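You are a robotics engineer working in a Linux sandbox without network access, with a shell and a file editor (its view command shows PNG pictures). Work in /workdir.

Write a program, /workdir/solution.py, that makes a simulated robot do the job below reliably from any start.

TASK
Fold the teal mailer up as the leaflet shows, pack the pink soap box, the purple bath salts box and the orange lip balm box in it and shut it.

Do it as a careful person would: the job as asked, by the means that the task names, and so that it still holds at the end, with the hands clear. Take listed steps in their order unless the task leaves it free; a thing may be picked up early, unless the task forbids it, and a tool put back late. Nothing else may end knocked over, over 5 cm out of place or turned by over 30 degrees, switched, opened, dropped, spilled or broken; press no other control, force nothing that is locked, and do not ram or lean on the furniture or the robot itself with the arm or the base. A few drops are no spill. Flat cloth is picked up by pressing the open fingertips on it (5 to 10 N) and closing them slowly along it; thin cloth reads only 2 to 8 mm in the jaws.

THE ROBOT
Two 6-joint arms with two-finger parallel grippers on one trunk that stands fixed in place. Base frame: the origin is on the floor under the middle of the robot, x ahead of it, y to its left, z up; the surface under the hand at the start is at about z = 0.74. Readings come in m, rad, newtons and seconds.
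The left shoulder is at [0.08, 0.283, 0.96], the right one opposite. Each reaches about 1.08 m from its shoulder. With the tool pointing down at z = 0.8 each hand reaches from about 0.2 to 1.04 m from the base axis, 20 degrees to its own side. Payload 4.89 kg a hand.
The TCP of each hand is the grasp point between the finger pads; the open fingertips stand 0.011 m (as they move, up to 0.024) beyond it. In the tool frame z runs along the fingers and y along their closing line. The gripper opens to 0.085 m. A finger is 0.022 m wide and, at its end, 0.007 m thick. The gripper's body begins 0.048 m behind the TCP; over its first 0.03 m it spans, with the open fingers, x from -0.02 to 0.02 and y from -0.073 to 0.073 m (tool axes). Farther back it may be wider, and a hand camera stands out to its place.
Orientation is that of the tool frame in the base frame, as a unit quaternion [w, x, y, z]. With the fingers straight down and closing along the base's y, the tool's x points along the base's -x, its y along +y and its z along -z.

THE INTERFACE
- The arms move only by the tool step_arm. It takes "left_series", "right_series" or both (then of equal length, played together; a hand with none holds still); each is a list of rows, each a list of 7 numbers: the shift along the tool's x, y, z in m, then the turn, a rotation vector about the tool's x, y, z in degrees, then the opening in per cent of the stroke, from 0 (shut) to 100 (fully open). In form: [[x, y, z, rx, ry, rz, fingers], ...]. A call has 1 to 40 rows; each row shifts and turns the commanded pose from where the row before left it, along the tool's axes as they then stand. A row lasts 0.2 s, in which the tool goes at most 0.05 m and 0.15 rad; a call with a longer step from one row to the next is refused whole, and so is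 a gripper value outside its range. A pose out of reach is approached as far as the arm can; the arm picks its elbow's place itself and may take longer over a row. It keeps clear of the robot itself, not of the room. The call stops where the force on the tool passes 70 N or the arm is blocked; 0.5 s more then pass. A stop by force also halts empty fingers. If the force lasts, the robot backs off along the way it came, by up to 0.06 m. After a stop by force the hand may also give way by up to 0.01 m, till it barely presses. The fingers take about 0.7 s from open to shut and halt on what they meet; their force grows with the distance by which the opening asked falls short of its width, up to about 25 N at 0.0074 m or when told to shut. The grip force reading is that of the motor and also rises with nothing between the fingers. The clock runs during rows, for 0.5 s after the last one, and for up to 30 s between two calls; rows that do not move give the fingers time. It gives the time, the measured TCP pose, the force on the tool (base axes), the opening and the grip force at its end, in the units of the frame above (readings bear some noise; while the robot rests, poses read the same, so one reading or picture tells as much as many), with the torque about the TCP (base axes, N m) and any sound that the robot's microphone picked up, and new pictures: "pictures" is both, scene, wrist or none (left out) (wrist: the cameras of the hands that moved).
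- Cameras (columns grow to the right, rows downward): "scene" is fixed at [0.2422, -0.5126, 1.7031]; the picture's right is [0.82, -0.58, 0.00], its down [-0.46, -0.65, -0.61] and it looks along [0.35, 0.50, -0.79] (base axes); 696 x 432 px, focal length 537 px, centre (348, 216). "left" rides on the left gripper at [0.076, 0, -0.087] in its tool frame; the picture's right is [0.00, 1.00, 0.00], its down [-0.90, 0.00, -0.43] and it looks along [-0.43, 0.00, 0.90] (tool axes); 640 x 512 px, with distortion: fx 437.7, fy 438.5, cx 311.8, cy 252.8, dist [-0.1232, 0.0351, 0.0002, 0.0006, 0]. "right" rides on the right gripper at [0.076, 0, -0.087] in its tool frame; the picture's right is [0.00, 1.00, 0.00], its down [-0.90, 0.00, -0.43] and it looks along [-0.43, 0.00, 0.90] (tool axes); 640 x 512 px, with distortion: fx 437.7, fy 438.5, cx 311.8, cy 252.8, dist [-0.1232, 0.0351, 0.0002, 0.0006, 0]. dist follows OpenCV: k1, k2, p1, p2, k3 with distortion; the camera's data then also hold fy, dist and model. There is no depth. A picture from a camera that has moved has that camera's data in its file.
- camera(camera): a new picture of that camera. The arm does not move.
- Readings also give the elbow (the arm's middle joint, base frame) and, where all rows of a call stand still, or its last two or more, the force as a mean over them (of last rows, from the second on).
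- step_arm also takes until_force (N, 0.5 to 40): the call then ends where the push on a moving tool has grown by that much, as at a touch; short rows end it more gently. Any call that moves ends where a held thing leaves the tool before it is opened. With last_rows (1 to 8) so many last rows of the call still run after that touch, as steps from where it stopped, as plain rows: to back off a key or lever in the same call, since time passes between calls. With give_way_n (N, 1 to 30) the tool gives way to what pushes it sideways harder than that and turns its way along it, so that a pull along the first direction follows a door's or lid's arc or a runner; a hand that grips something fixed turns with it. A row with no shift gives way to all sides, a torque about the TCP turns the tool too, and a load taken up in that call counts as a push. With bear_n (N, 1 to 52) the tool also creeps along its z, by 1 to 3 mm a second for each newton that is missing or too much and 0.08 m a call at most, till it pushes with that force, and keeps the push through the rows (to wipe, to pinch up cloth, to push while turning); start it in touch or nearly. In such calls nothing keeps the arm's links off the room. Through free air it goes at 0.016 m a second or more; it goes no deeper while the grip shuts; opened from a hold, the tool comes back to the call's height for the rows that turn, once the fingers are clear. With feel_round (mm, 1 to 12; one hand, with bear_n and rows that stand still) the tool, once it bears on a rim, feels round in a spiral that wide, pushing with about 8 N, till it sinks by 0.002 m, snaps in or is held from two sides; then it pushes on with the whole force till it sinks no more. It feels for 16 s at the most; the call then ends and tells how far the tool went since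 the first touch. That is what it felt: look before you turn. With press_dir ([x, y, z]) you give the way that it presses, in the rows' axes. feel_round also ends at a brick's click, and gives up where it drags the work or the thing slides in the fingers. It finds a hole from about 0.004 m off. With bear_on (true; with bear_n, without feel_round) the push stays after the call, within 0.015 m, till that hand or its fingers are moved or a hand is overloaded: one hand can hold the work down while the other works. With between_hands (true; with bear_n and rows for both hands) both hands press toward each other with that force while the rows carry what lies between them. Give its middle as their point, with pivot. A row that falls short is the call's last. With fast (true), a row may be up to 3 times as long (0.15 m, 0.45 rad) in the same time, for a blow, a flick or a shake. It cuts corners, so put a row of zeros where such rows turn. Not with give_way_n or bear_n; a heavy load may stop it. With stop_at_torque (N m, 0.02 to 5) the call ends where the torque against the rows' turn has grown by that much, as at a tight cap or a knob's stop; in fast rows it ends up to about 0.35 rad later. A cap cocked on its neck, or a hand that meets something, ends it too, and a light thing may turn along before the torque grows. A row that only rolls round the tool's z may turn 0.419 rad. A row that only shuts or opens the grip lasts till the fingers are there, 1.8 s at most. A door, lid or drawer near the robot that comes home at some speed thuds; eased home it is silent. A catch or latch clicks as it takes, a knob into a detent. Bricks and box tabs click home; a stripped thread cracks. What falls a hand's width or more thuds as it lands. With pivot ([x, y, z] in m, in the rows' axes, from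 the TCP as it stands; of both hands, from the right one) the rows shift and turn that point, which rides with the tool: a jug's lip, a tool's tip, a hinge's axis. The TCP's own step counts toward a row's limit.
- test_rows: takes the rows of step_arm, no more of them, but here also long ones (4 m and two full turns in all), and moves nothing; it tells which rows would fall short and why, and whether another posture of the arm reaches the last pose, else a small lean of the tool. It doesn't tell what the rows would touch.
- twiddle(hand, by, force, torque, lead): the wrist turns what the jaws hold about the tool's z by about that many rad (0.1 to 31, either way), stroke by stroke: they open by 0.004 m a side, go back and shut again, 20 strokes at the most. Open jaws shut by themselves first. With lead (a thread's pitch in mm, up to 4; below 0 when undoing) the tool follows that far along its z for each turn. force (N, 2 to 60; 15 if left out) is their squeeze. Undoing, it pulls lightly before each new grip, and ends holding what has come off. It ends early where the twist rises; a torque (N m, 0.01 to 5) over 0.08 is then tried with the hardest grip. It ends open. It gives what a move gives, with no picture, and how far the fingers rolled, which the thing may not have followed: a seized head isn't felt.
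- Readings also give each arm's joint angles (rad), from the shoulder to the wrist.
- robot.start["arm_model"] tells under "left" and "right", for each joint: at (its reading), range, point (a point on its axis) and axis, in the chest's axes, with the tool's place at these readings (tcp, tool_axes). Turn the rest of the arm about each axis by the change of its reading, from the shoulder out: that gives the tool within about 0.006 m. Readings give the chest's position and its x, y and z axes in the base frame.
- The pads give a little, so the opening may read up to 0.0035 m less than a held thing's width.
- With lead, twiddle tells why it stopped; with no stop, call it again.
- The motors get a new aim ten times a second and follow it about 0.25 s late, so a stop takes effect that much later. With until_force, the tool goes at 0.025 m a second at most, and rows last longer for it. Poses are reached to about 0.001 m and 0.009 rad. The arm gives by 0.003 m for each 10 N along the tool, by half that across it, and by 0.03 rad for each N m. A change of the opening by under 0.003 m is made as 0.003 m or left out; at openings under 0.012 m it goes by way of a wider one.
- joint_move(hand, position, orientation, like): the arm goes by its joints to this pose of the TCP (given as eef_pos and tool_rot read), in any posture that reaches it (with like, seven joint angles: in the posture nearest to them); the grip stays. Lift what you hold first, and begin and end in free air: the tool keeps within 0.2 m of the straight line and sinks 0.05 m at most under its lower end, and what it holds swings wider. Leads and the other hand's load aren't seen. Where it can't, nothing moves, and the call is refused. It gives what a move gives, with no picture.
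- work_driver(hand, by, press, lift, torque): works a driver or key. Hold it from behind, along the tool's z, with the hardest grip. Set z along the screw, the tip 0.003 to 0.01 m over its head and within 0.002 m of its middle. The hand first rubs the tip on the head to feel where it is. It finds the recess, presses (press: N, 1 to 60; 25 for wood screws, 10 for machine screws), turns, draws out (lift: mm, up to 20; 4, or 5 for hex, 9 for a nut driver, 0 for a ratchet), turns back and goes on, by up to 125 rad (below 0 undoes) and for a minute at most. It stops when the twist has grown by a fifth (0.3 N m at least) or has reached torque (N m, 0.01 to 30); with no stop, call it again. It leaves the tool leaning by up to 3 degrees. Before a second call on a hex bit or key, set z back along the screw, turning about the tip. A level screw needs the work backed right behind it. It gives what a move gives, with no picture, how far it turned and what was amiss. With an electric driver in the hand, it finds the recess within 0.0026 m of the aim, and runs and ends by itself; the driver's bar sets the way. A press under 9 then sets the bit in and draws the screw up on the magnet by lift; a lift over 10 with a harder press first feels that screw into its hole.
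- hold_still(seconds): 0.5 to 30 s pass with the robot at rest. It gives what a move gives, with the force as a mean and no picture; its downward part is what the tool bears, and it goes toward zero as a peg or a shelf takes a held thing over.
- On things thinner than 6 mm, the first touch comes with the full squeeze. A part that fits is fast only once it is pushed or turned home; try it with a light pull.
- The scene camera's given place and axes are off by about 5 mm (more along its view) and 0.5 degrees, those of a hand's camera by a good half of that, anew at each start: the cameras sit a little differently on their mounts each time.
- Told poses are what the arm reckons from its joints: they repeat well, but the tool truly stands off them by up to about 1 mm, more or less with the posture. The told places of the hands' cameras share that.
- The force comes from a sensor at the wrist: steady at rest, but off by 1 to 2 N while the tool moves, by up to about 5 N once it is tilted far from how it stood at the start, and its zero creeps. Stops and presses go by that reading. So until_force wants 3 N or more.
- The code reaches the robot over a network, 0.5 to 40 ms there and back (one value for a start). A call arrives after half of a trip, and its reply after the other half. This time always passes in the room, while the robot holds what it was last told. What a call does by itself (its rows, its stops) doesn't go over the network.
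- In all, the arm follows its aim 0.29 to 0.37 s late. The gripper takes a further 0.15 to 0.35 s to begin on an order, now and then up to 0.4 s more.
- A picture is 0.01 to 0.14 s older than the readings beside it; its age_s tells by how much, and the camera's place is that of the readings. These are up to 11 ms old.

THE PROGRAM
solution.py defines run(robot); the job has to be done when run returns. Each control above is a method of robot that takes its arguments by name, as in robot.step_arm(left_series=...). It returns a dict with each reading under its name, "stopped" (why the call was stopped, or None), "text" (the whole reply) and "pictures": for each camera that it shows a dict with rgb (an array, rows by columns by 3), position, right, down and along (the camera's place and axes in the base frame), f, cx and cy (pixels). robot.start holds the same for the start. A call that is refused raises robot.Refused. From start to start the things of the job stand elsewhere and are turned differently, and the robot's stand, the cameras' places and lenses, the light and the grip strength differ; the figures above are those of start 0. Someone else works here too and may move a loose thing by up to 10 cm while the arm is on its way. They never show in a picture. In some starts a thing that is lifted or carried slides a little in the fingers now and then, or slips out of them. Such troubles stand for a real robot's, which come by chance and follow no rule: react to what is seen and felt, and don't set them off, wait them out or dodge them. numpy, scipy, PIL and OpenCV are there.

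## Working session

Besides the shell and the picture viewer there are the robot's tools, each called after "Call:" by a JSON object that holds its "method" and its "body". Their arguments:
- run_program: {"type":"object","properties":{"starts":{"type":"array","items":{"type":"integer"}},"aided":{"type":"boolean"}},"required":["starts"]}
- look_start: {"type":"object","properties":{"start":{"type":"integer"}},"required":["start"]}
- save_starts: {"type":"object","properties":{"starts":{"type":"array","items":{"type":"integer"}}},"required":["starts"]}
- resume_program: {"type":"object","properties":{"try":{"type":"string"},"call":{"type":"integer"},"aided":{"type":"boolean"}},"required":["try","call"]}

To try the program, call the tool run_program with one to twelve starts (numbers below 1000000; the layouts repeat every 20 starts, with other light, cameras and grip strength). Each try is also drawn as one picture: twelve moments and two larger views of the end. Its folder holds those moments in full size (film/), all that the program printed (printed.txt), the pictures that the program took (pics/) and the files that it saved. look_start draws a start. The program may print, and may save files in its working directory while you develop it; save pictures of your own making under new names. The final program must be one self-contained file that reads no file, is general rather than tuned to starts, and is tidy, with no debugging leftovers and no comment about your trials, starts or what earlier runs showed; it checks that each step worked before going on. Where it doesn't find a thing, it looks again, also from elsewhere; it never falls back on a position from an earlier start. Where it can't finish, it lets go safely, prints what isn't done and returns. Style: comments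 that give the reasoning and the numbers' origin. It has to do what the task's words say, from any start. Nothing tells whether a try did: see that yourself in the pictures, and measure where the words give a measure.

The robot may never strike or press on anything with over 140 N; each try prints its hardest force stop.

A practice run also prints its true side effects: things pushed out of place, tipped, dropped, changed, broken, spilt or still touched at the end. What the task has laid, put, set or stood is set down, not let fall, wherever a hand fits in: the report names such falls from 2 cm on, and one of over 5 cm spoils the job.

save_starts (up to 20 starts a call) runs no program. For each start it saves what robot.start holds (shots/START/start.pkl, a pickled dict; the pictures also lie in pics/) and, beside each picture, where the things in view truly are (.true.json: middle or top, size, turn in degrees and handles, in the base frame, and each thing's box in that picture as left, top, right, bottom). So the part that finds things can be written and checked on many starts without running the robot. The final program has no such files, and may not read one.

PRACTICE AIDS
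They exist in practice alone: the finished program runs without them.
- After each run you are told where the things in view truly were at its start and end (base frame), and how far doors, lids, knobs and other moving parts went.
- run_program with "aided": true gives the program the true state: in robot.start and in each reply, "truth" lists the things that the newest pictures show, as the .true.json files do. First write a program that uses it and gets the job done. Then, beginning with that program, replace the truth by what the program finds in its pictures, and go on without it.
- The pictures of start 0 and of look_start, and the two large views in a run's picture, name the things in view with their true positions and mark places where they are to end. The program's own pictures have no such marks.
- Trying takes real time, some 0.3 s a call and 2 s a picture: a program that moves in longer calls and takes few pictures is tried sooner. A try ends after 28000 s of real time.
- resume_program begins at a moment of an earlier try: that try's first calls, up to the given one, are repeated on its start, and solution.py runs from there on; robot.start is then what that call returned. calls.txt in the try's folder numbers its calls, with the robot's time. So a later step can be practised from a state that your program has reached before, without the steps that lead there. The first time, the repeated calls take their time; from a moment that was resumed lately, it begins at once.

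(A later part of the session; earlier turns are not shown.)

```bash
cd /workdir; cat src/5_ways.py; sed -n 1,330p src/6_job.py
```

```text
# ------------------------------------------------------------------ the fingers' ways round the card
# A crease resists with about 1 N m for each metre of its length, and when let go it keeps only
# about 0.56 of the greatest angle it was bent to. So every panel is bent far beyond its place.

class Swing:
    """A panel that turns up about a level hinge, and the poses of a finger at its free edge."""

    def __init__(self, hinge, outward, radius, camera):
        self.hinge, self.outward, self.radius, self.camera = hinge + CARD / 2 * Z, outward, radius, camera

    def toward(self, angle):
        return self.outward * cos(angle) + Z * sin(angle)

    def against_edge(self, angle):
        """Shut fingertips (5 mm to a side) with their outer face on the edge's upper corner."""
        return self.hinge + self.radius * self.toward(angle) + CARD / 2 * self.toward(angle + 90) \
            - CARD * Z + 5 * self.outward

    def under_edge(self, angle, tilt, depth, width, away=0):
        """The edge lies on the inner face of one open finger, `depth` from its end."""
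        edge = self.hinge + (self.radius + away) * self.toward(angle) + CARD / 2 * self.toward(angle - 90)
        end = edge - depth * self.toward(max(angle, 90 - tilt))
        return Pose(end + width / 2 * self.toward(180 - tilt), tool(self.camera, *tilt * self.outward[:2]), width)

    def arc(self, keys, start, end, size):
        """Such poses from one angle to another; keys are rows of (angle, tilt, depth, width)."""
        return [self.keyed(keys, angle) for angle in steps(start, end, size)]

    def keyed(self, keys, angle, away=0):
        angles, *columns = zip(*keys)
        return self.under_edge(angle, *(np.interp(angle, angles, column) for column in columns), away)


def ear_pose(side, end, wall, angle):
    """Shut fingers that push an ear to an angle. end is 1 at the back wall and -1 at the front wall."""
    up, inward = end * cos(wall) * V + sin(wall) * Z, cos(wall) * Z - end * sin(wall) * V
    radius, stand_off = np.interp(angle, (0, 60), (42, 37)), np.interp(angle, (0, 60), (13, 10))
    tip = (np.array([90 * side, 56.5 * end, CARD / 2]) + 30 * up
           + radius * (side * cos(angle) * U + sin(angle) * inward)
           + stand_off * (side * sin(angle) * U - cos(angle) * inward))
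    if end > 0:     # the lid's wing stands right above a back ear: lean out and forward to pass it
        camera, out, back = (np.interp(angle, (-15, 30, 60, 100, 142), column) for column in
                             ((90, 75, 60, 40, 30), (44, 44, 40, 32, 20), (0, -9, -20, -28, -28)))
    else:
        camera, out, back = 90, np.interp(angle, (0, 60), (8, 15)), 0
    return Pose(tip, tool(-90 + side * camera, side * out, back), 0)


def flat_dir(angle):
    return np.array([cos(angle), sin(angle)])


SIDE_HINGE = np.array([93.3, CARD / 2])    # (distance from the middle, height) of an outer wall's hinge


def side_pose(side, place, tilt, width):
    return Pose(np.array([side * place[0], 0, place[1]]), tool(-90, side * tilt), width)


def raise_pose(side, angle):
    """Shut fingers that carry the three panels of a side wall (131 mm, as they curl) up by the free edge."""
    depth = np.interp(angle, (12, 25, 92), (24, 27, 22))
    return side_pose(side, SIDE_HINGE + 131 * flat_dir(angle) + CARD / 2 * flat_dir(angle - 90)
                     - depth * flat_dir(max(angle, 65)) + np.interp(angle, (50, 70), (11, 7)) * flat_dir(-25), 25, 0)


def roll_pose(side, roll, shift=0):
    """The inner finger rolls the inner wall over by an angle, while the outer one backs the outer wall."""
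    hinge = SIDE_HINGE + 65 * flat_dir(91) + 6.9 * flat_dir(91 + min(roll, 90))
    contact = hinge + np.interp(roll, (60, 172), (42, 44)) * flat_dir(91 + roll) + CARD / 2 * flat_dir(1 + roll)
    tilt = np.interp(roll, (60, 100, 150), (25, 22, 0))
    # Until the panel lies square to the finger, the finger's outer corner touches it, 5 mm further in.
    inner = contact + np.interp(roll, (70, 110), (5, 0)) * flat_dir(-tilt)
    width = (np.interp(roll, (0, 15), (0, 1)) * max(0, (96.5 - inner[0]) / cos(tilt))
             + np.interp(roll, (0, 15, 60, 90), (0, 8, 8, 0)))
    return side_pose(side, inner + width / 2 * flat_dir(-tilt) + shift, tilt, width)


def lid_dir(angle):
    """Straight up at 0, toward the front wall at 90."""
    return cos(angle) * Z - sin(angle) * V


class Lid:
    """Poses at the lid, its wings and its flap. Lid angles here count from the vertical."""
    LENGTH, FLAP = 109.5, 59.0

    def __init__(self, state):
        back = state['back wall']
        self.hinge = (56.5 + 65 * cos(back)) * V + (CARD / 2 + 65 * sin(back)) * Z
        self.angle = back - 90 + state['lid']

    def wing_pose(self, side, angle):
        """Shut fingers low on a wing's outer face, where the push bends the lid's hinge least."""
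        inward = lid_dir(self.angle + 90)
        tip = (self.hinge + 82 * side * U + 50 * lid_dir(self.angle)
               + 41 * (side * cos(angle) * U + sin(angle) * inward)
               + 10.5 * (side * sin(angle) * U - cos(angle) * inward))
        lean = np.degrees(np.arctan(np.tan(np.radians(25)) * np.array([side * sin(angle), cos(angle)])))
        return Pose(tip, tool(-90 + side * (180 - max(angle, 15)), *lean), 0)

    def flap_pose(self, angle):
        """Shut fingertips on the flap's edge. Pushing along the lid bends the flap and not the lid."""
        radius = np.interp(angle, (60, 100), (self.FLAP, 52))
        tip = (self.hinge - 20 * U + self.LENGTH * lid_dir(self.angle) + radius * lid_dir(self.angle + angle)
               + CARD / 2 * abs(sin(self.angle + angle)) * Z)
        return Pose(tip, tool(-90, 0, -np.interp(angle, (50, 110), (0, 25))), 0)

    def corner_pose(self, lid, flap, lag=0, radius=36, slack=0):
        """One finger behind the lid and one on the flap, so that the opening sets the flap's angle.
        The tool leans with the lid, less lag."""
        on_flap = radius * lid_dir(lid + flap) + CARD / 2 * lid_dir(lid + flap - 90)
        width = (on_flap @ lid_dir(lid + 90) + CARD / 2) / cos(lag)
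        tip = self.hinge - 10 * U + self.LENGTH * lid_dir(lid) + on_flap - (width - slack) / 2 * lid_dir(lid - lag + 90)
        return Pose(tip, tool(-180, 0, lag - lid), width + slack)

    def press_pose(self, lid, lean, width, radius=82):
        """The rear finger on the lid, the other one clear before the front wall."""
        tip = (self.hinge - 10 * U + radius * lid_dir(lid) + CARD / 2 * lid_dir(lid - 90)
               + width / 2 * lid_dir(lean + 90))
        return Pose(tip, tool(-180, 0, -lean), width)


# ------------------------------------------------------------------ the job

Step = namedtuple('Step', 'name done attempt tries', defaults=[5])
CLEAR = 265                        # fingertips at this height pass over the upright lid and flap
SHOULDER = {LEFT: np.array([60, 420, 220]), RIGHT: np.array([60, -420, 220])}   # the arms' second joints
GRIP_POINT = np.array([0, 60, CARD])    # the middle of the flat blank's area
SCOOP_ROOM = np.array([(-255, 0, 0), (255, 0, 0), (0, 315, 0)])     # where fingers ride on the table
SQUEEZE = 3                        # asked under a box's width: about 10 N, which a light carton bears

# The boxes lie side by side: the hand, the place along u, and the lean that keeps the hand off the
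# side wall. The gap left between the first two takes the soap and both fingers.
PACKING = {'purple bath salts box': (48, -18), 'orange lip balm box': (-56, 18), 'pink soap box': (-8, 0)}


def carried(points, pose):
    """Points of the mailer's (or a box's) frame in the room."""
    return points @ turn(Z, pose[2]).T + (pose[0], pose[1], 0)


def box_rim(name, pose):
    return carried(item_edges(ITEMS[name], 8)[0], pose)


class Job:
    def __init__(self, robot):
        self.hands = Hands(robot)
        self.state = {'x': 600, 'y': 150, 'yaw': 0, **dict.fromkeys(HINGES, 0.0), **dict.fromkeys(MOUNT_SPREAD, 0.0)}
        self.expected = {}          # what the last attempt should have changed
        self.views = []             # the newest pictures of the mailer
        self.loose = {}             # boxes on the table: x, y, yaw in the room
        self.packed = {}            # boxes in the mailer: u, v, yaw in its frame
        self.table = None
        self.calibrated = False

    def stages(self):
        """Lists of steps, in the leaflet's order."""
        def folding(name, hinge, least, attempt, *arguments):
            return Step(name, lambda: self.state[hinge] > least, lambda: attempt(*arguments))

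        def placing(place):
            return Step('bring the mailer into reach', lambda: self.is_at(place), lambda: self.bring_to(place), 10)

        def for_sides(make):
            return [make(side) for side in (RIGHT, LEFT)]

        front, back, sides = self.work_places()
        return [
            [placing(front), Step('calibrate the cameras', lambda: self.calibrated, self.calibrate),
             folding('fold the front wall up', 'front wall', 62, self.fold_front)],
            [placing(back), folding('fold the back wall up', 'back wall', 62, self.fold_back)],
            [placing(sides),
             *for_sides(lambda side: Step(f'fold the {side} ears in', lambda: not self.open_ears(side),
                                          lambda: self.fold_ears(side))),
             *for_sides(lambda side: Step(f'lock the {side} wall', lambda: self.is_locked(side),
                                          lambda: self.fold_side(side)))],
            [Step(f'pack the {name}', lambda name=name: name in self.packed, lambda name=name: self.pack(name))
             for name in PACKING],
            [*for_sides(lambda side: folding(f'fold the {side} wing in', side + ' wing', 81, self.fold_wing, side)),
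             folding('fold the flap in', 'flap', 40, self.fold_flap),
             Step('shut the lid', lambda: Lid(self.state).angle > 85, self.shut_lid)]]

    def work_through(self, stage):
        """Attempt the first step that is not done and look at the outcome, until the last one is done."""
        tries = Counter()
        while not stage[-1].done():
            step = next(step for step in stage if not step.done())
            tries[step.name] += 1
            if tries[step.name] > step.tries:
                raise GiveUp(f'could not {step.name}')
            self.expected = {}
            self.hands.work_in(*pose_of(self.state))
            try:
                step.attempt()
            except Blocked as why:
                print(f'{step.name}: {why}')
            self.look()

    # -------------------------------------------------------------- looking

    def pictures(self, aims):
        """Move the hands' cameras; aims gives (target, eye) in the room for each hand."""
        self.hands.work_in()
        try:
            self.hands.move_both({hand: [looking_at(*aim), Pose()] for hand, aim in aims.items()})
        except Blocked:
            pass                    # a picture tells its camera's place, wherever the hand has got to
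        return [self.hands.picture(hand) for hand in aims]

    def overview(self, shift=0):
        """Pictures of the whole table from 490 mm, each hand on its own side and well off the left wall."""
        views = []
        for x, tilt in ((380, 5), (600, 10), (800, 22)):
            targets = {LEFT: np.array([x + shift, 300, 0]), RIGHT: np.array([x + shift, -170 + 2 * shift, 0])}
            views += self.pictures({hand: (target, target + 490 * (cos(tilt) * Z - sin(tilt) * U))
                                    for hand, target in targets.items()})
        return views

    def survey(self):
        for shift in (0, 50, -40):
            views = self.overview(shift)
            if self.find_mailer(views, 340, 180) and all([self.find_box(name, views, (650, 50), 600) for name in ITEMS]):
                self.table = Table(views, self.state, self.loose.values())
                return
        raise GiveUp('could not find the mailer and the three boxes')

    def withdraw(self):
        """Let go, and lift both hands straight up."""
        hands = self.hands
        for hand in SIDE:
            if hands.opening(hand) > hands.width[hand] + 2:
                hands.grip(hand, hands.opening(hand) + 16)
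        for _ in range(3):
            low = [hand for hand in SIDE if hands.tip(hand, felt=True)[2] < CLEAR - 15]
            try:
                if low:
                    hands.move_both({hand: hands.rising(hand, CLEAR) for hand in low})
                return
            except Blocked as why:
                print(f'lifting the hands: {why}')

    def look(self):
        """Fit the model to pictures from the front left and the front right."""
        self.withdraw()
        x, y, _ = pose_of({**self.state, **self.expected})
        middle = np.array([np.clip(x, 430, 660) - 120, np.clip(y, -20, 170), 410])    # where both arms get to
        self.views = self.pictures({hand: ((x + 20, y, 40), middle - 140 * SIDE[hand] * V) for hand in SIDE})
        if self.find_mailer(self.views, 130, 45):
            return
        for shift in (0, 50):
            self.views = self.overview(shift)
            if self.find_mailer(self.views, 340, 180):
                return
        raise GiveUp('lost sight of the mailer')

    def find_mailer(self, views, span, spin):
        state = follow_mailer(self.state, self.expected, views, span, spin)
        if state:
            self.state, self.expected = state, {}
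        return bool(state)

    def find_box(self, name, views, around, span):
        found = find_item(ITEMS[name], views, self.state, around, span)
        if found is not None:
            self.loose[name] = found
        return found is not None

    def calibrate(self):
        """A camera that sits off its told place sees the blank move as the hand rolls. Fitting one
        blank to pictures at three rolls tells how each camera sits."""
        views = []
        for roll in (180, 90, 270):
            targets = {hand: carried(np.array([150 * SIDE[hand], 50, 0]), pose_of(self.state)) for hand in SIDE}
            views += self.pictures({hand: (target, target + turn(Z, roll) @ (120, 0, 390))
                                    for hand, target in targets.items()})
        state = fit_edges(self.state, {**POSE_SPREAD, **MOUNT_SPREAD}, views, mailer_outline, True, (12, 8, 5, 3, 2, 2))
        if on_teal(state, views) > 0.85 and np.linalg.norm(pose_of(state) - pose_of(self.state)) < 12:
            self.state, self.calibrated = state, True

    # -------------------------------------------------------------- making room

    def work_places(self):
        """Where the mailer is to lie, its front toward the robot. For the front wall a finger rides
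        on the table 145 mm before it; for the back wall the arm has to get behind the flap; for the
        side walls the left arm, which stands 520 mm out from the middle, has to clear the room's wall."""
        table = self.table
        x = max(450, table.front + 145)
        places = np.array([(x, 110, -90), (x, 110, -90) if x < 510 else (max(510, table.front + 45), 160, -90),
                           (min(x, max(560, table.front + 100)), table.wall - 550, -90)])
        for place in places[:2]:
            place[1] += max(range(0, 121, 15), key=lambda by: min(
                20, table.clearance(carried(EDGE_PLACE, place + (0, by, 0))).min()))
        return places

    def is_at(self, place):
        off = pose_of(self.state) - place
        return np.hypot(*off[:2]) < 20 and abs(nearest(off[2], 0, 360)) < 7

    @staticmethod
    def swept(points, route):
        """The places that points of the mailer's frame pass on its way through these poses."""
        return np.vstack([carried(points, a + share * (b - a)) for a, b in zip(route, route[1:])
                          for share in np.linspace(0, 1, 2 + int(np.linalg.norm((b - a) * (1, 1, 4)) / 20))])[:, :2]

    def route_to(self, place):
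        """Poses on the way there: straight, or by a spot with room to turn the blank round."""
        start = pose_of(self.state)
        goal = np.array([*place[:2], nearest(place[2], start[2], 360)])
        routes = [[start, goal]]
        if abs(goal[2] - start[2]) > 35:
            for spot in grid(self.table.front + np.arange(130, 420, 40), self.table.wall - np.arange(280, 481, 40), [0]):
                routes.append([start, *([*(spot - turn(Z, yaw) @ GRIP_POINT)[:2], yaw] for yaw in (start[2], goal[2])), goal])

        def cost(route):
            squeeze = max(0, 25 - self.table.clearance(self.swept(EDGE_PLACE[::2], route)).min())
            return 40 * squeeze + 30 * len(route) + np.linalg.norm(np.diff(route, axis=0)[:, :2], axis=1).sum()

        return min(map(np.array, routes), key=cost)

    def bring_to(self, place):
        """Drag the mailer there. While it is flat, first clear the boxes from all the room it will take."""
        if self.state['front wall'] > 30:
            return self.drag(place)
        route = self.route_to(place)
        later = self.work_places() + (0, 0, route[-1][2] + 90)
        blank = np.vstack([EDGE_PLACE[::2], SPOT_PLACE, SCOOP_ROOM])
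        taken = cKDTree(np.vstack([self.swept(blank[:-len(SCOOP_ROOM)], route), self.swept(blank, later[:2]),
                                   self.swept(blank[np.abs(blank[:, 1]) < 70], later[1:])]))
        for name in ITEMS:
            if taken.query(box_rim(name, self.loose[name])[:, :2])[0].min() < 20:
                self.set_aside(name, taken)
                self.look()
        self.drag(next((pose for pose in route[1:] if not self.is_at(pose)), place))

    def drag(self, place):
        """Press the open fingers on the card, which slides more easily on the table than under them."""
        hands, start = self.hands, pose_of(self.state)
        spin = nearest(place[2] - start[2], 0, 360)
        if self.state['back wall'] < 30:
            point, width, axes = GRIP_POINT, STROKE, tool(170 - spin / 2)
        else:
            point, width, axes = np.array([0, -5, CARD]), 70, turn(Z, start[2]) @ tool(-90, 0, -12)
        here, there = carried(point, start), carried(point, place)
        self.step_aside(RIGHT)
        hands.move(LEFT, [Pose(here + (-30, 0, 280), axes, width), Pose(here + 100 * Z)])
        hands.move(LEFT, [Pose(here + 18 * Z), Pose(here + 10 * Z), Pose(here + 3 * Z)])
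        hands.press(LEFT, 20)
        self.expected = dict(zip(('x', 'y', 'yaw'), (*place[:2], start[2] + spin)))
        # The card lags behind the fingers by a tenth or so.
        hands.move(LEFT, [Pose(hands.tip(LEFT) + 1.08 * (there - here) * share, turn(Z, 1.08 * spin * share) @ axes)
                          for share in steps(0, 1, 1 / max(1, abs(spin) / 3))], step=8)

    # -------------------------------------------------------------- folding

    def scoop(self, hand, swing, legs):
        """Flat card leaves no room for a finger under it. So the fingertips ride on the table, press on
        the cut edge and carry it up by friction; the crease keeps a little of that. legs: (angle, N)."""
        hands, start = self.hands, swing.against_edge(0) + 4 * swing.outward
        hands.move(hand, [Pose(start + 40 * Z, tool(swing.camera), 0)] + [Pose(start + z * Z) for z in (14, 7, 3)], step=30)
        hands.press(hand, 3, rows=6)
        hands.press(hand, legs[0][1] + 1, rows=8 if legs[0][1] > 10 else 14, direction=-swing.outward, stay=False)
        angle = 0
        for goal, force in legs:
            off = hands.tip(hand) - swing.against_edge(angle)
            hands.move(hand, [Pose(swing.against_edge(a) + off) for a in steps(angle, goal, 3)], bear=(force, -swing.outward))
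            angle = goal
        hands.move(hand, [Pose(swing.against_edge(a) + (2 + 0.2 * (angle - a)) * swing.outward) for a in steps(angle, 5, 6)])

    def get_under(self, hand, swing, keys, angle):
        """Come down with the panel's edge between the fingers, and close in on it."""
        outside = swing.keyed(keys, angle, away=8)
        above = max(outside.tip[2] + 25, self.hands.tip(hand)[2])
        self.hands.move(hand, [Pose(self.hands.tip(hand) * (1, 1, 0) + above * Z),
                               outside._replace(tip=outside.tip + 25 * Z), outside, swing.keyed(keys, angle)])

    def fold_front(self):
        hands, angle = self.hands, self.state['front wall']
        self.expected = {'front wall': 78}
        # The holder leans back out of the wall's way; far out on the table only the left arm can.
        hand, holder = (LEFT, RIGHT) if self.state['x'] < 560 else (RIGHT, LEFT)
        side, holding = SIDE[hand], tool(90, 0, 25)
        swing = Swing(np.array([22 * side, -56.5, 0]), -V, 65, -90 + 90 * side)
        hands.move_both({hand: [Pose(np.array([120 * side, -110, 290]), tool(swing.camera), 0),
                                Pose(np.array([22 * side, -135, 110]))],
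                         holder: [Pose(np.array([-90 * side, 20, 290]), tool(90), STROKE),
                                  Pose(np.array([0, 25, 80]), holding)]})
        hands.hold(holder, np.array([0, 20, CARD]), holding, STROKE, brace=-3)
        if angle < 9:
            self.scoop(hand, swing, [(38, 12)])
        # Beyond 142 degrees the ears' feet would meet the side panels.
        keys = [(8, 30, 5, 30), (20, 30, 13, 30), (55, 30, 16, 30), (90, 30, 16, 26), (142, 42, 16, 24)]
        angle = max(8, angle - 4)
        self.get_under(hand, swing, keys, angle)
        hands.move(hand, swing.arc(keys, angle, 142, 4))
        hands.wait(4)
        back_off = swing.arc([(66, 20, 16, 40), keys[-1]], 142, 66, 8)
        hands.move(hand, back_off + [Pose(back_off[-1].tip + (0, -20, 50))])

    def fold_back(self):
        """The back wall is turned by the flap's edge, with the lid between them as a lever."""
        hands, state = self.hands, self.state
        self.expected = {'back wall': 77, 'lid': 4, 'flap': 14}
        bends = np.cumsum([state['back wall'], state['lid'], state['flap']])
        hands.move_both({LEFT: [Pose(np.array([-150, 60, 290]), tool(-180), 0), Pose(np.array([-150, 300, 240]))],
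                         RIGHT: [Pose(np.array([60, 20, 290]), tool(-90), STROKE)]})
        if np.dot((65, Lid.LENGTH, Lid.FLAP), sin(bends)) < 10:
            hands.move(RIGHT, [Pose(np.array([0, 160, 100]), tool(-90, 0, -20))])
            hands.hold(RIGHT, np.array([0, 160, CARD]), tool(-90, 0, -20), STROKE, brace=3)
            hands.move(LEFT, [Pose(np.array([-100, 310, 120])), Pose(np.array([0, 300, 60]))])
            self.scoop(LEFT, Swing(231 * V, V, Lid.FLAP, -180), [(42, 12)])
            hands.move(RIGHT, hands.rising(RIGHT, 45))
            bends = np.array([0, 0, 15])
        edge = np.dot((65, Lid.LENGTH, Lid.FLAP), np.c_[cos(bends), sin(bends)])
        angle, swing = bearing(edge), Swing(56.5 * V, V, np.hypot(*edge), -180)
        keys = [(4, 22, 14, 50), (15, 22, 20, 50), (36, 20, 22, 50), (90, 10, 22, 50), (150, 0, 22, 50)]
        if angle < 30:
            # The first bend is the hardest, and needs the floor held down right at the crease.
            hands.move(RIGHT, [Pose(np.array([0, 20, 60]), tool(-90))])
            hands.hold(RIGHT, np.array([0, 20, CARD]), tool(-90), STROKE)
            self.get_under(LEFT, swing, keys, angle)
            swing.radius -= 2       # the lid and the flap give, which shortens the lever
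            hands.move(LEFT, swing.arc(keys, angle, 65, 2.5) + swing.arc(keys, 65, 36, 4))
            swing.radius += 2
            hands.move(RIGHT, hands.rising(RIGHT, 80))
        hands.move(RIGHT, [Pose(np.array([180, 0, 90]), tool(0, 20))])
        hands.hold(RIGHT, np.array([180, 0, CARD]), tool(0, 20), STROKE)
        if angle >= 30:
            self.get_under(LEFT, swing, keys, angle)
        hands.move(LEFT, swing.arc(keys, max(angle, 36), 150, 3))
        hands.wait(4)
        back_off = swing.arc([(72, 10, 22, 50), keys[-1]], 150, 72, 5)
        hands.move(LEFT, back_off + [Pose(back_off[-1].tip + 60 * Z)])

    def hold_floor(self, holder, place, start):
        """One hand holds the floor from its own side, while the other one waits at start."""
        side = SIDE[holder]
        axes = tool(-90 + 90 * side, 18 * side, -2)
        self.hands.move_both({holder: [Pose(np.array([90 * side, -45, 290]), axes, 24), Pose(np.array([70 * side, -30, 180])),
                                       Pose(np.array([(place + 12) * side, -4, 70]))],
                              OTHER[holder]: [Pose(np.array([-200 * side, -45, 290]), start.axes, 0), start]})
        self.hands.hold(holder, np.array([place * side, 0, CARD]), axes, 24)

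    def open_ears(self, hand):
        return [] if self.is_locked(hand) else [end for end in ('back', 'front') if self.state[f'{hand} {end} ear'] < 66]

    def fold_ears(self, hand):
        hands, side, ends = self.hands, SIDE[hand], self.open_ears(hand)
        self.expected = {f'{hand} {end} ear': 80 for end in ends}
        self.hold_floor(OTHER[hand], 38, Pose(np.array([190 * side, -30, 150]), tool(-90 + 90 * side)))
        for name in ends:
            end, wall = (1 if name == 'back' else -1), np.clip(self.state[name + ' wall'], 76, 90)
```

```bash
cd /workdir; sed -n 330,620p src/6_job.py; cat dev/mk; cat dev/hook.py
```

```text
            end, wall = (1 if name == 'back' else -1), np.clip(self.state[name + ' wall'], 76, 90)
            way = [ear_pose(side, end, wall, angle) for angle in np.linspace(-15 if end > 0 else -28, 146, 13)]
            tip, axes, _ = way[0]
            if end > 0:
                hands.move(hand, [Pose(np.array([175 * side, 20, 70]), axes, 0)])
                hands.move(hand, [Pose(np.array([170 * side, tip[1], 45]))] + way, step=15)
            else:
                hands.move(hand, [Pose(np.array([135 * side, -60, 100]), axes, 0)])
                hands.move(hand, [Pose(tip + 50 * Z)] + way, step=15)
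            hands.wait(3)
            back_off = [ear_pose(side, end, wall, angle) for angle in (110, 70)]
            hands.move(hand, back_off + [Pose(back_off[-1].tip + (45 * side, -10 * end, 60))])

    def is_locked(self, hand):
        state = self.state
        return state[hand + ' outer wall'] > 80 and state[hand + ' wall top'] + state[hand + ' inner wall'] > 168

    def fold_side(self, hand):
        """Raise the outer wall, roll the inner wall over the ears and press its tabs into the floor."""
        hands, side, holder = self.hands, SIDE[hand], OTHER[hand]
        outer, top, inner = (self.state[f'{hand} {name}'] for name in ('outer wall', 'wall top', 'inner wall'))
        self.expected = {**{f'{hand} {name}': 90 for name in ('outer wall', 'wall top', 'inner wall', 'back ear', 'front ear')},
                         'front wall': 89, 'back wall': 88}
        self.hold_floor(holder, 30 if self.is_locked(holder) else 38, Pose(np.array([220 * side, 0, 170]), tool(-90)))
        if top + inner < 60:
            if 65 * sin(outer) + 67 * sin(outer + top + inner) < 12:
                # More than 8 N on the flat panels would buckle them upward at a crease.
                hands.move(hand, [Pose(np.array([235 * side, 0, 80]))])
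                self.scoop(hand, Swing(161.7 * side * U, side * U, 67, -90), [(15, 8), (35, 12), (54, 12)])
            under = [side_pose(side, place, 25, 0) for place in ((242, 5), (235, 5), (230, 8), (225, 12), (220, 17))]
            if hands.tip(hand)[2] > 60:
                under.insert(0, side_pose(side, (245, 60), 25, 0))
            hands.move(hand, under + [raise_pose(side, angle) for angle in steps(18, 92, 3)])
            roll = 0
        else:
            # The wall has sprung back half rolled: take it from above where it stands, and set it upright.
            roll = np.clip(outer + top + inner - 101, 50, 120)
            shift = 65 * (flat_dir(outer) - flat_dir(91))
            first = roll_pose(side, roll, shift)
            hands.move(hand, [Pose(first.tip + 50 * Z, first.axes, first.width + 10), first._replace(width=first.width + 10)]
                       + [roll_pose(side, roll, shift * share) for share in steps(1, 0, 0.125)])
        hands.move(hand, [roll_pose(side, angle) for angle in steps(roll, 133, 5)])
        if not self.is_locked(holder):
            self.hold_ears(holder)
        hands.clicked = False
        hands.move(hand, [roll_pose(side, angle) for angle in steps(133, 172, 5)]
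                   + [side_pose(side, (88, 23), 0, 13), side_pose(side, (90, 23), 0, 5), Pose()])
        if not hands.clicked:
            self.press_home(hand)
        hands.grip(hand, 30)
        hands.move(hand, [Pose(np.array([90 * side, -10, 85]))])

    def hold_ears(self, hand):
        """The front and back walls lean out, which lifts their ears into the way of the wall top. Two
        fingers on the slanted corners of the other two ears draw both walls upright as they close."""
        hands, place = self.hands, 97.5 * SIDE[hand] * U
        hands.move(hand, hands.rising(hand, 60) + [Pose(0.7 * place + (0, -10, 130), tool(-90 + 90 * SIDE[hand], 0, -3), 56)]
                   + [Pose(place + z * Z) for z in (100, 72, 68)])
        hands.press(hand, 14)
        height = hands.tip(hand)[2]
        hands.move(hand, [Pose(place + (height - 12 * ((56 - width) / 36) ** 1.2) * Z, None, width)
                          for width in range(52, 19, -4) for _ in range(2)])
        hands.press(hand, 25)

    def press_home(self, hand):
        """With the hand leaning, its palm lies on the wall top while the fingers keep the two walls
        together. The tabs click home under 50 N."""
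        hands, side, holder = self.hands, SIDE[hand], OTHER[hand]
        hands.grip(hand, 15)
        hands.move(hand, [Pose(np.array([89 * side, 10, 24]), tool(-90, 0, -32))])
        hands.grip(hand, 6)
        hands.move(holder, hands.rising(holder, 100) + [Pose(np.array([-170 * side, -40, 180]))])
        for _ in range(4):
            if hands.clicked:
                break
            hands.press(hand, 51, rows=10)
        hands.move(hand, [Pose(hands.tip(hand, felt=True) + Z)])

    # -------------------------------------------------------------- the boxes

    def hindrance(self, hand, tip, axes, width, name):
        """By how many mm a hand's pose is out of reach, or too near the room's wall or other things."""
        wrist = tip - 266 * axes[:, 2]
        fingers = tip + grid([-11, 11], [-width / 2 - 10, width / 2 + 10], [0]) @ axes.T
        body = tip + np.array([(0, 75, -70), (0, -75, -70), (100, 0, -120), (60, 0, -120), (-55, 0, -120)]) @ axes.T
        card = folded(panel_frames(self.state), SPOT_PANEL, SPOT_PLACE)
        others = np.vstack([box_rim(other, pose) for other, pose in self.loose.items() if other != name] + [1e4 * Z])
        roll = nearest(bearing(axes[:, 0]) - 180 - 30 * SIDE[hand], 0, 360)
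        return sum(max(0, excess) for excess in (
            np.linalg.norm(wrist - SHOULDER[hand]) - 875, 330 - tip[0], abs(roll) - 160,
            max(wrist[1] + (180 if hand == LEFT else 60), body[:, 1].max()) + 20 - self.table.wall,
            8 - cdist(fingers[:, :2], others[:, :2]).min(), 30 - cdist(body, card).min(),
            (15 - self.table.clearance(body).min()) / 5))

    def grasps(self, name, pose, hands, upright=False):
        """Ways to take a box, the best first: (hindrance, hand, axes, the width between the fingers)."""
        item, options = ITEMS[name], []
        for hand, quarter, lean in product(hands, (0, 2) if upright else range(4), [0] if upright else (0, 15, -15, 28, -28)):
            axes, span = leaning(pose[2] + 90 * quarter, lean), item.length if quarter % 2 else item.width
            hindrance = self.hindrance(hand, np.array([*pose[:2], 8]), axes, min(span + 24, STROKE), name)
            reach = np.linalg.norm(pose[:2] - SHOULDER[hand][:2])
            options.append((10 * hindrance + abs(lean) + span + 10 * axes[0, 0] + reach / 20, hindrance, hand, axes, span))
        return [option[1:] for option in sorted(options, key=lambda option: option[0])]

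    def packing_grasp(self, name, pose):
        """The upright grasp across the box's width with the hand on its side of the mailer, if there is one."""
        grasp = self.grasps(name, pose, [RIGHT if pose[1] < self.table.wall - 550 - 100 else LEFT], upright=True)[0]
        return grasp if grasp[0] < 3 else None

    def step_aside(self, hand):
        self.hands.work_in()
        self.hands.move(hand, [Pose(np.array([420, -310 * SIDE[hand], 300]), tool(180), 0)])

    def look_at_box(self, name):
        """Find a box anew from close by, just before it is taken; if it is gone, search the table."""
        x, y, _ = self.loose[name]
        hand = RIGHT if y < self.table.wall - 650 else LEFT
        eye = np.array([min(x - 130, 720), min(y, self.table.wall - 260), 390])
        self.step_aside(OTHER[hand])
        views = self.pictures({hand: ((x, y, 0), eye)})
        if not (self.find_box(name, views, (x, y), 130)
                or any(self.find_box(name, self.overview(shift), (650, 50), 600) for shift in (0, 50))):
            raise GiveUp(f'could not find the {name}')
        return self.loose[name]

    def pick(self, name, hand, axes, span):
        """Take a box by its sides, the fingertips 6 mm off the table. Gives the tips' height."""
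        hands, place = self.hands, np.array([*self.loose[name][:2], 0])
        width = min(span + 24, STROKE)
        low = 6 + 11 * abs(axes[2, 0]) + tip_length(span) - tip_length(width)    # they reach out as they close
        self.step_aside(OTHER[hand])
        above = place + 60 * unit((SHOULDER[hand] - place) * (1, 1, 0))     # an arm reaches less far high up
        hands.move(hand, [Pose(above + 250 * Z, axes, width), Pose(place + 120 * Z), Pose(place + 60 * Z), Pose(place + (low + 22) * Z)])
        if hands.move(hand, [Pose(place + low * Z)], step=5, touch=8):
            raise Blocked('the fingers met something above the table')
        hands.grip(hand, span - SQUEEZE)
        if not span - SQUEEZE + 1.6 < hands.opening(hand) < span + 4:
            raise Blocked('the box is not between the fingers')
        return hands.tip(hand, felt=True)[2]

    def carry(self, hand, way, rest, opening):
        """Carry a box along the way, lower it to rest or till it touches, and let go."""
        hands = self.hands
        hands.move(hand, way + [Pose(rest + 14 * Z)], carrying=True)
        hands.move(hand, [Pose(rest + 0.5 * Z)], step=4, touch=6, carrying=True)
        hands.grip(hand, opening)

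    def set_aside(self, name, taken):
        """Put a box down at the nearest place that is out of the mailer's way and easy to reach."""
        pose, table = self.look_at_box(name), self.table
        _, hand, axes, span = self.grasps(name, pose, list(SIDE))[0]
        others = [other[:2] for key, other in self.loose.items() if key != name]
        spots = grid(np.arange(max(360, table.front + 60), 940, 20), np.arange(-300, table.wall - 60, 20))
        # A box reaches 42 mm from its middle; each millimetre of room that is missing counts tenfold.
        cost = np.linalg.norm(spots - pose[:2], axis=1) / 2 + 10 * sum(np.maximum(0, missing) for missing in (
            80 - taken.query(spots)[0], 70 - table.clearance(spots), 110 - cdist(spots, others + [(0, 0)]).min(1)))
        options = []
        for index, spin in product(np.argsort(cost)[:150], (0, 45, -45, 90, -90)):
            if options and cost[index] > min(options)[0]:
                break
            hindrance = self.hindrance(hand, np.array([*spots[index], 8]), turn(Z, spin) @ axes, STROKE, name)
            awkward = not self.packing_grasp(name, np.array([*spots[index], pose[2] + spin]))
            options.append((cost[index] + 50 * hindrance + 150 * awkward + abs(spin) / 5, index, spin))
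        _, index, spin = min(options)
        spot, there, turned = spots[index], np.array([*spots[index], pose[2] + spin]), turn(Z, spin) @ axes
        height = self.pick(name, hand, axes, span)
        self.loose[name] = there
        self.carry(hand, [Pose(np.array([*pose[:2], height + 30])), Pose(np.array([*spot, height + 30]), turned)],
                   np.array([*spot, height]), span + 16)

    def pack(self, name):
        hands, item = self.hands, ITEMS[name]
        if not self.find_inside(name):
            pose = self.look_at_box(name)
            grasp = self.packing_grasp(name, pose)
            if not grasp:
                return self.set_aside(name, cKDTree(carried(SPOT_PLACE, pose_of(self.state))[:, :2]))
            _, hand, axes, span = grasp
            height = self.pick(name, hand, axes, span)
            hands.work_in(*pose_of(self.state))
            (u, lean), side, start = PACKING[name], SIDE[hand], hands.tip(hand)
            # A leaning box lands on its lower edge, and drops flat as the fingers open.
            rest = np.array([u + np.sign(lean) * span / 2 * (1 - cos(lean)) + height * sin(lean), 2,
                             CARD + span / 2 * abs(sin(lean)) + height * cos(lean)])
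            wide, low, axes = side * max(250, abs(start[0])), height + 30, tool(-90, lean)
            self.carry(hand, [Pose(np.array([*start[:2], low])), Pose(np.array([wide, start[1], low])),
                              Pose(np.array([250 * side, -5, low]), tool(-90)), Pose(np.array([160 * side, -5, 92])),
                              Pose(np.array([0.8 * rest[0], -3, 92]), axes)], rest, span + (11 if lean else 4))
            hands.move(hand, [Pose(rest - 25 * axes[:, 2]), Pose(np.array([0, -10, 100]), tool(-90)),
                              Pose(np.array([40 * side, -50, 180]))])
            self.look()
            self.find_inside(name)

    def find_inside(self, name):
        pose = pose_of(self.state)
        found = find_item(ITEMS[name], self.views, self.state, pose[:2], 90)
        if found is not None:
            u, v, _ = np.array([*(found[:2] - pose[:2]), 0]) @ turn(Z, pose[2])
            if abs(u) < 80 and abs(v) < 45:
                self.packed[name] = np.array([u, v, found[2] - pose[2]])
                self.loose.pop(name, None)
        return name in self.packed

    # -------------------------------------------------------------- shutting the lid

    def pinch_front(self, holder, start):
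        """One hand takes the front wall between its fingers, while the other one waits at start."""
        hands, side, v = self.hands, SIDE[holder], -56.5 - 45 * cos(self.state['front wall'])
        hands.move_both({holder: [Pose(np.array([90 * side, v - 25, 290]), tool(-90 + 90 * side, 20 * side), 24),
                                  Pose(np.array([70 * side, v - 25, 130]))],
                         OTHER[holder]: [Pose(start.tip * (1, 1, 0) + 290 * Z, start.axes, 0), start]})
        hands.move(holder, [Pose(np.array([44 * side, v, 80])), Pose(np.array([32 * side, v, 46]))], step=25)
        hands.grip(holder, 0)

    def release_front(self, holder):
        """Leave toward the robot, or the fingers' linkage would brush a wing."""
        self.hands.grip(holder, 24)
        tip, side = self.hands.tip(holder), SIDE[holder]
        self.hands.move(holder, [Pose(tip + (10 * side, 0, 30)), Pose(tip + (20 * side, -35, 60))])

    def fold_wing(self, hand):
        """A wing under 82 degrees would land on the side wall; up to 95 does no harm."""
        hands, side, lid = self.hands, SIDE[hand], Lid(self.state)
        self.expected = {hand + ' wing': 90}
        self.pinch_front(OTHER[hand], Pose(np.array([230 * side, -20, 150]), tool(-90 + 120 * side)))
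        first = lid.wing_pose(side, -22)
        hands.move(hand, [Pose(np.array([230 * side, first.tip[1] + 10, 140]), first.axes), first]
                   + [lid.wing_pose(side, angle) for angle in steps(-22, 160, 8)])
        hands.wait(3)
        hands.move(hand, [lid.wing_pose(side, angle) for angle in steps(160, 65, 16)] + [Pose(np.array([200 * side, -30, 150]))])
        self.release_front(OTHER[hand])

    def fold_flap(self):
        hands, lid, angle = self.hands, Lid(self.state), self.state['flap']
        self.expected = {'flap': 55}
        edge = lid.flap_pose(angle).tip
        self.pinch_front(RIGHT, Pose(np.array([-160, 0, 290]), tool(-90)))
        hands.move(LEFT, [Pose(edge + 35 * Z), Pose(edge + 4 * Z)])
        hands.move(LEFT, [Pose(edge - 6 * Z)], step=3)
        hands.move(LEFT, [lid.flap_pose(a) for a in steps(angle + 12, 112, 4)])
        back_off = [lid.flap_pose(a) for a in steps(112, 55, 14)]
        hands.move(LEFT, back_off + [Pose(back_off[-1].tip + 40 * Z)])
        self.release_front(RIGHT)

    def shut_lid(self):
        """The flap has to be bent to 122 degrees to pass inside the front wall. Once its edge is in, the
        front finger lets go and the rear one presses the lid down; the wings and the flap hold it."""
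        hands, lid, flap = self.hands, Lid(self.state), self.state['flap'] - 5
        self.expected = {'lid': 89, 'flap': 90, 'left wing': 89, 'right wing': 89}
        first, holding = lid.corner_pose(lid.angle, flap, radius=40, slack=10), tool(0, 25)
        hands.move_both({LEFT: [Pose(np.array([-80, -20, 300]), first.axes, first.width)],
                         RIGHT: [Pose(np.array([170, -60, 290]), holding, 24), Pose(np.array([150, -35, 130]))]})
        hands.hold(RIGHT, np.array([98.5, -30, 64]), holding, 24, force=20)
        hands.move(LEFT, [Pose(first.tip + 70 * Z), Pose(first.tip + 30 * Z), first]
                   + [lid.corner_pose(lid.angle, a, 0, np.interp(a, (50, 110), (40, 36)), np.interp(a, (100, 112), (10, 0)))
                      for a in steps(flap, 112, 6.5)])
        hands.move(LEFT, [lid.corner_pose(a, np.interp(a, (0, 40), (112, 122)), np.interp(a, (0, 60), (0, 30)))
                          for a in steps(lid.angle, 64, 3.5)])
        hands.move(LEFT, [lid.press_pose(66, 34, 50, 78)]
                   + [lid.press_pose(a, np.interp(a, (70, 88), (30, 15)), 70) for a in steps(68, 92, 2)])
        hands.wait(3)
        hands.move(LEFT, [Pose(hands.tip(LEFT) + 30 * Z)], step=8)
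        hands.move(RIGHT, hands.rising(RIGHT, 90))
        hands.wait(4)               # a lid that is going to creep open has time to show it


def run(robot):
    job, left_to_do = Job(robot), []
    try:
        job.survey()
        left_to_do = job.stages()
        while left_to_do:
            job.work_through(left_to_do[0])
            left_to_do.pop(0)
        print('The mailer is folded, packed and shut.')
    except (GiveUp, robot.Refused) as why:
        job.withdraw()
        undone = [step.name for stage in left_to_do for step in stage if not step.done()]
        print(f'Stopped: {why}. Not done: {", ".join(undone) or "the whole job"}.')
#!/usr/bin/env python3
"""mk [final] | [override] [stop=TEXT] [resume=RUN:LOOK] [extra=FILE]"""
import sys,glob,base64,zlib,pickle
A=dict((a.split('=',1)+[True])[:2] for a in sys.argv[1:])
s='\n\n'.join(open(f).read().rstrip('\n')+'\n' for f in sorted(glob.glob('/workdir/src/*.py')))
if 'final' not in A:
    R=''
    if 'resume' in A:
        run,k=A['resume'].split(':'); d=glob.glob(f'/workdir/runs/{run}*')[0]; b=open(f'{d}/{int(k):03d}_job.pkl','rb').read(); R=base64.b64encode(zlib.compress(b)).decode(); print('resume',d.split('/')[-1],'call',pickle.loads(b)[2])
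    s+=f"\nOVERRIDE={'override' in A}\nSTOP_AT={A.get('stop','')!r}\nRESUME={R!r}\n"+open('/workdir/dev/hook.py').read()
    if 'extra' in A: s+=open(A['extra']).read()
open('/workdir/solution.py','w').write(s)
# ================= development hook (not part of the final program) =================
import pickle, base64, time, traceback, os
np.set_printoptions(precision=1, suppress=True, linewidth=200)
_LOG, _CALLS = open('log.txt', 'w'), open('moves.txt', 'w')
def log(*a):
    print(*a, file=_LOG, flush=True); print(*a, file=_CALLS, flush=True)
_print = print
SHORT = {n: {'front wall': 'F', 'back wall': 'B', 'lid': 'lid', 'flap': 'flap'}.get(n) or n[0].upper() + {'outer wall': 'o', 'wall top': 't', 'inner wall': 'i', 'back ear': 'Be', 'front ear': 'Fe', 'wing': 'w'}[n.split(' ', 1)[1]] for n in HINGES}
TNAME = {n: 'teal mailer ' + n.replace('flap', 'tuck flap').replace(' wing', ' lid wing') for n in HINGES}
class D: truth = {}; fresh = set(); n = 0; last_move = 0; shown = {}; looks = 0; stage = 0; job = None; mock = False; t = 0
def note(r):
    for t in r.get('truth', []):
        D.truth[t['name']] = t; D.fresh.add(t['name'])
def true_state():
    m = D.truth.get('teal mailer')
    if not m: return None
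    yaw = m['yaw']; t = D.truth.get('teal mailer back wall')
    if t and 'axis' in t and 'teal mailer back wall' in D.fresh:
        a = nearest(bearing(t['axis']), yaw, 180)
        if abs(a - yaw) < 1.5: yaw = (a + yaw) / 2
    return {'x': m['centre'][0] * 1000, 'y': m['centre'][1] * 1000, 'yaw': yaw, **{n: D.truth[TNAME[n]]['now'] for n in HINGES if TNAME[n] in D.truth}}
class Spy:
    def __init__(s, robot): s.r = robot; s.start = robot.start; s.Refused = robot.Refused; note(robot.start)
    def __getattr__(s, name):
        def f(**kw):
            r = getattr(s.r, name)(**kw); D.n += 1; note(r)
            if name != 'camera': D.last_move = D.n; D.t = r['time_s']
            return r
        return f
def fmt(v): return '(' + ' '.join(f'{x:.1f}' for x in v) + ')'
_call = Hands.call
def call(self, control, **kw):
    _call(self, control, **kw); r = self.reading
    import sys
    f = sys._getframe(1)
    while f.f_code.co_name in ('move', 'move_both', 'press', 'grip', 'wait'): f = f.f_back
    T = true_state(); ch = ''
    if T:
        p = (np.array([T['x'], T['y'], 0]) - self.origin) @ self.frame
        if self.origin.any(): ch = f"M({p[0]:.0f} {p[1]:.0f} {nearest(T['yaw'] - bearing(self.frame[:, 0]), 0, 360):.0f})" + (f" tilt{D.truth['teal mailer']['tilt']}" if D.truth['teal mailer'].get('tilt') else '')
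        for n in HINGES:
            if n in T and abs(T[n] - D.shown.get(n, 0)) > 1.5: D.shown[n] = T[n]; ch += f' {SHORT[n]}={T[n]:.0f}'
    hs = ' '.join(f"{h[0].upper()}{fmt(self.tip(h, True))} F{fmt(self.force(h))}" + (f" w{self.opening(h):.1f}" if .5 < self.opening(h) < 84 else '') for h in SIDE if h + '_series' in kw or np.linalg.norm(self.force(h)) > 6)
    odd = [l[:150] for l in r['text'].split('\n') if 'heard' in l or 'as far as' in l] + ([r['stopped'][:75]] if r['stopped'] else [])
    line = f"[{D.n}] {r['time_s']:.0f}s {f.f_code.co_name}: {hs} | {ch} " + ' '.join(odd)
    _print(line, file=_CALLS, flush=True)
    if odd and 'left the tool' not in odd[-1] and 'grown' not in odd[-1]: _print('   ', line[:260], file=_LOG, flush=True)
Hands.call = call
def packed_views(views): return [(v.hand, {**v.raw, 'rgb': cv2.imencode('.png', v.raw['rgb'])[1]}) for v in views]
_vinit = View.__init__
def vinit(self, hand, picture):
    self.raw = picture; self.hand = hand
    if not D.mock: _vinit(self, hand, picture)
View.__init__ = vinit
def save(kind, **kw):
    D.looks += 1
    if not D.mock: pickle.dump({**kw, 'truth': dict(D.truth), 'fresh': set(D.fresh), 'T': true_state()}, open(f'{D.looks:03d}_{kind}.pkl', 'wb'))
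_pictures = Job.pictures
def pictures(self, aims):
    D.fresh = set(); return _pictures(self, aims)
Job.pictures = pictures
_find = Job.find_mailer
def find_mailer(self, views, span, spin):
    prior, expected, t0 = dict(self.state), dict(self.expected), time.process_time()
    if D.mock:
        self.state = {**self.state, **(expected if self.table else {k: v for k, v in true_state().items() if k in ('x', 'y', 'yaw')})}; self.expected = {}; return True
    ok = _find(self, views, span, spin); T = true_state(); S = self.state
    save('mailer', views=packed_views(views), prior=prior, expected=expected, got=dict(S), span=span, spin=spin)
    txt = f"  look {D.looks} (resume {D.last_move}) {'' if ok else 'LOST '}{time.process_time() - t0:.1f}s {fmt(pose_of(S))}"
    if T:
        T['yaw'] = nearest(T['yaw'], S['yaw'], 360); txt += f" err{fmt(pose_of(S) - pose_of(T))}"
        txt += ''.join(f" {SHORT[n]}={T[n]:.0f}" + (f"({S[n] - T[n]:+.0f})" if abs(S[n] - T[n]) > 2.5 and not OVERRIDE else '') for n in HINGES if n in T and TNAME[n] in D.fresh and (abs(T[n] - prior[n]) > 2.5 or (abs(S[n] - T[n]) > 2.5 and not OVERRIDE)))
        if OVERRIDE:
            self.state = {**S, **expected, **{k: v for k, v in T.items() if k not in TNAME or TNAME[k] in D.fresh}}; self.expected = {}; ok = True
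    else: txt += ''.join(f" {SHORT[n]}={S[n]:.0f}" for n in HINGES if abs(S[n] - prior[n]) > 2.5)
    log(txt)
    if self.table: pickle.dump((D.stage, D.n, D.last_move, {k: v for k, v in vars(self).items() if k not in ('hands', 'views', 'table')}, {**vars(self.table), 'room': np.uint8(np.clip(self.table.room, 0, 255))}), open(f'{D.looks:03d}_job.pkl', 'wb'))
    return ok
Job.find_mailer = find_mailer
_find_item = find_item
def find_item(item, views, state, around, span):
    name = next(n for n in ITEMS if ITEMS[n] is item); t = D.truth.get(name)
    true = t and np.array([t['centre'][0] * 1000, t['centre'][1] * 1000, t['yaw']])
    if D.mock:
        if span == 90: return np.array([*around, 0]) if D.carried == name else None
        return D.job.loose.get(name, true)
    got = _find_item(item, views, state, around, span)
    save('item', views=packed_views(views), name=name, state=dict(state), around=around, span=span, got=got)
    if got is None: txt = 'none'
    else:
        txt = fmt(got)
        if t: true[2] = nearest(true[2], got[2], 180); txt += ' err' + fmt(got - true)
    if span != 90 or got is not None or D.carried == name: log(f'  item {D.looks} {name.split()[0]} span {span}: {txt}')
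    if OVERRIDE and t and name in D.fresh: return true if np.abs(true[:2] - around).max() < span else None
    return got
D.carried = None
_pick = Job.pick
def pick(self, name, hand, axes, span):
    log(f'  pick {name.split()[0]} {hand} span {span} cam {bearing(axes[:, 0]):.0f} lean {np.degrees(np.arcsin(axes[2, 0])):.0f} at {fmt(self.loose[name])}')
    h = _pick(self, name, hand, axes, span); D.carried = name
    if not D.mock: log(f"    held w{self.hands.opening(hand):.1f} f{self.hands.reading[hand + '_grasp_force']}")
    return h
Job.pick = pick
_stages = Job.stages
def stages(self):
    log(f'table front {self.table.front:.0f} wall {self.table.wall:.0f} places', self.work_places().tolist())
    def spy(i, step):
        def attempt():
            D.stage = i; D.carried = None; log(f'== {step.name} [{D.n}] {D.t:.0f}s'); SPY.r.tag = step.name
            if STOP_AT and STOP_AT in step.name: raise SystemExit
            step.attempt()
        return step._replace(attempt=attempt)
    return [[spy(i, s) for s in stage] for i, stage in enumerate(_stages(self))][D.stage:]
Job.stages = stages
_cal = Job.calibrate
def calibrate(self):
    if D.mock:
        global fit_edges, on_teal
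        fit_edges, on_teal = (lambda s, *a: s), (lambda *a: 1)
    _cal(self); log('  mounts', fmt([self.state[k] for k in MOUNT_SPREAD]), self.calibrated)
Job.calibrate = calibrate
_drag = Job.drag
def drag(self, place): log('  drag', fmt(pose_of(self.state)), '->', fmt(place)); _drag(self, place)
Job.drag = drag
_survey = Job.survey
def survey(self):
    D.job = self
    if not RESUME: return _survey(self)
    import zlib
    D.stage, _, D.n, job, table = pickle.loads(zlib.decompress(base64.b64decode(RESUME)))
    vars(self).update(job); self.table = Table.__new__(Table); vars(self.table).update(table); self.table.room = np.float32(self.table.room); self.look()
Job.survey = survey
_run = run
def run(robot):
    global SPY, Table, print
    D.mock = type(robot).__name__ == 'Mock'
    if D.mock: Table = robot.mock_table(Table)
    def print(*a, **k):
        if k: return _print(*a, **k)
        _print('  !!', *a, file=_LOG, flush=True); _print('  !!', *a, file=_CALLS, flush=True)
    SPY = Spy(robot)
    try: _run(SPY)
    except SystemExit: pass
    except Exception: log(traceback.format_exc())
    log(f'end [{D.n}] {D.t:.0f}s')
```

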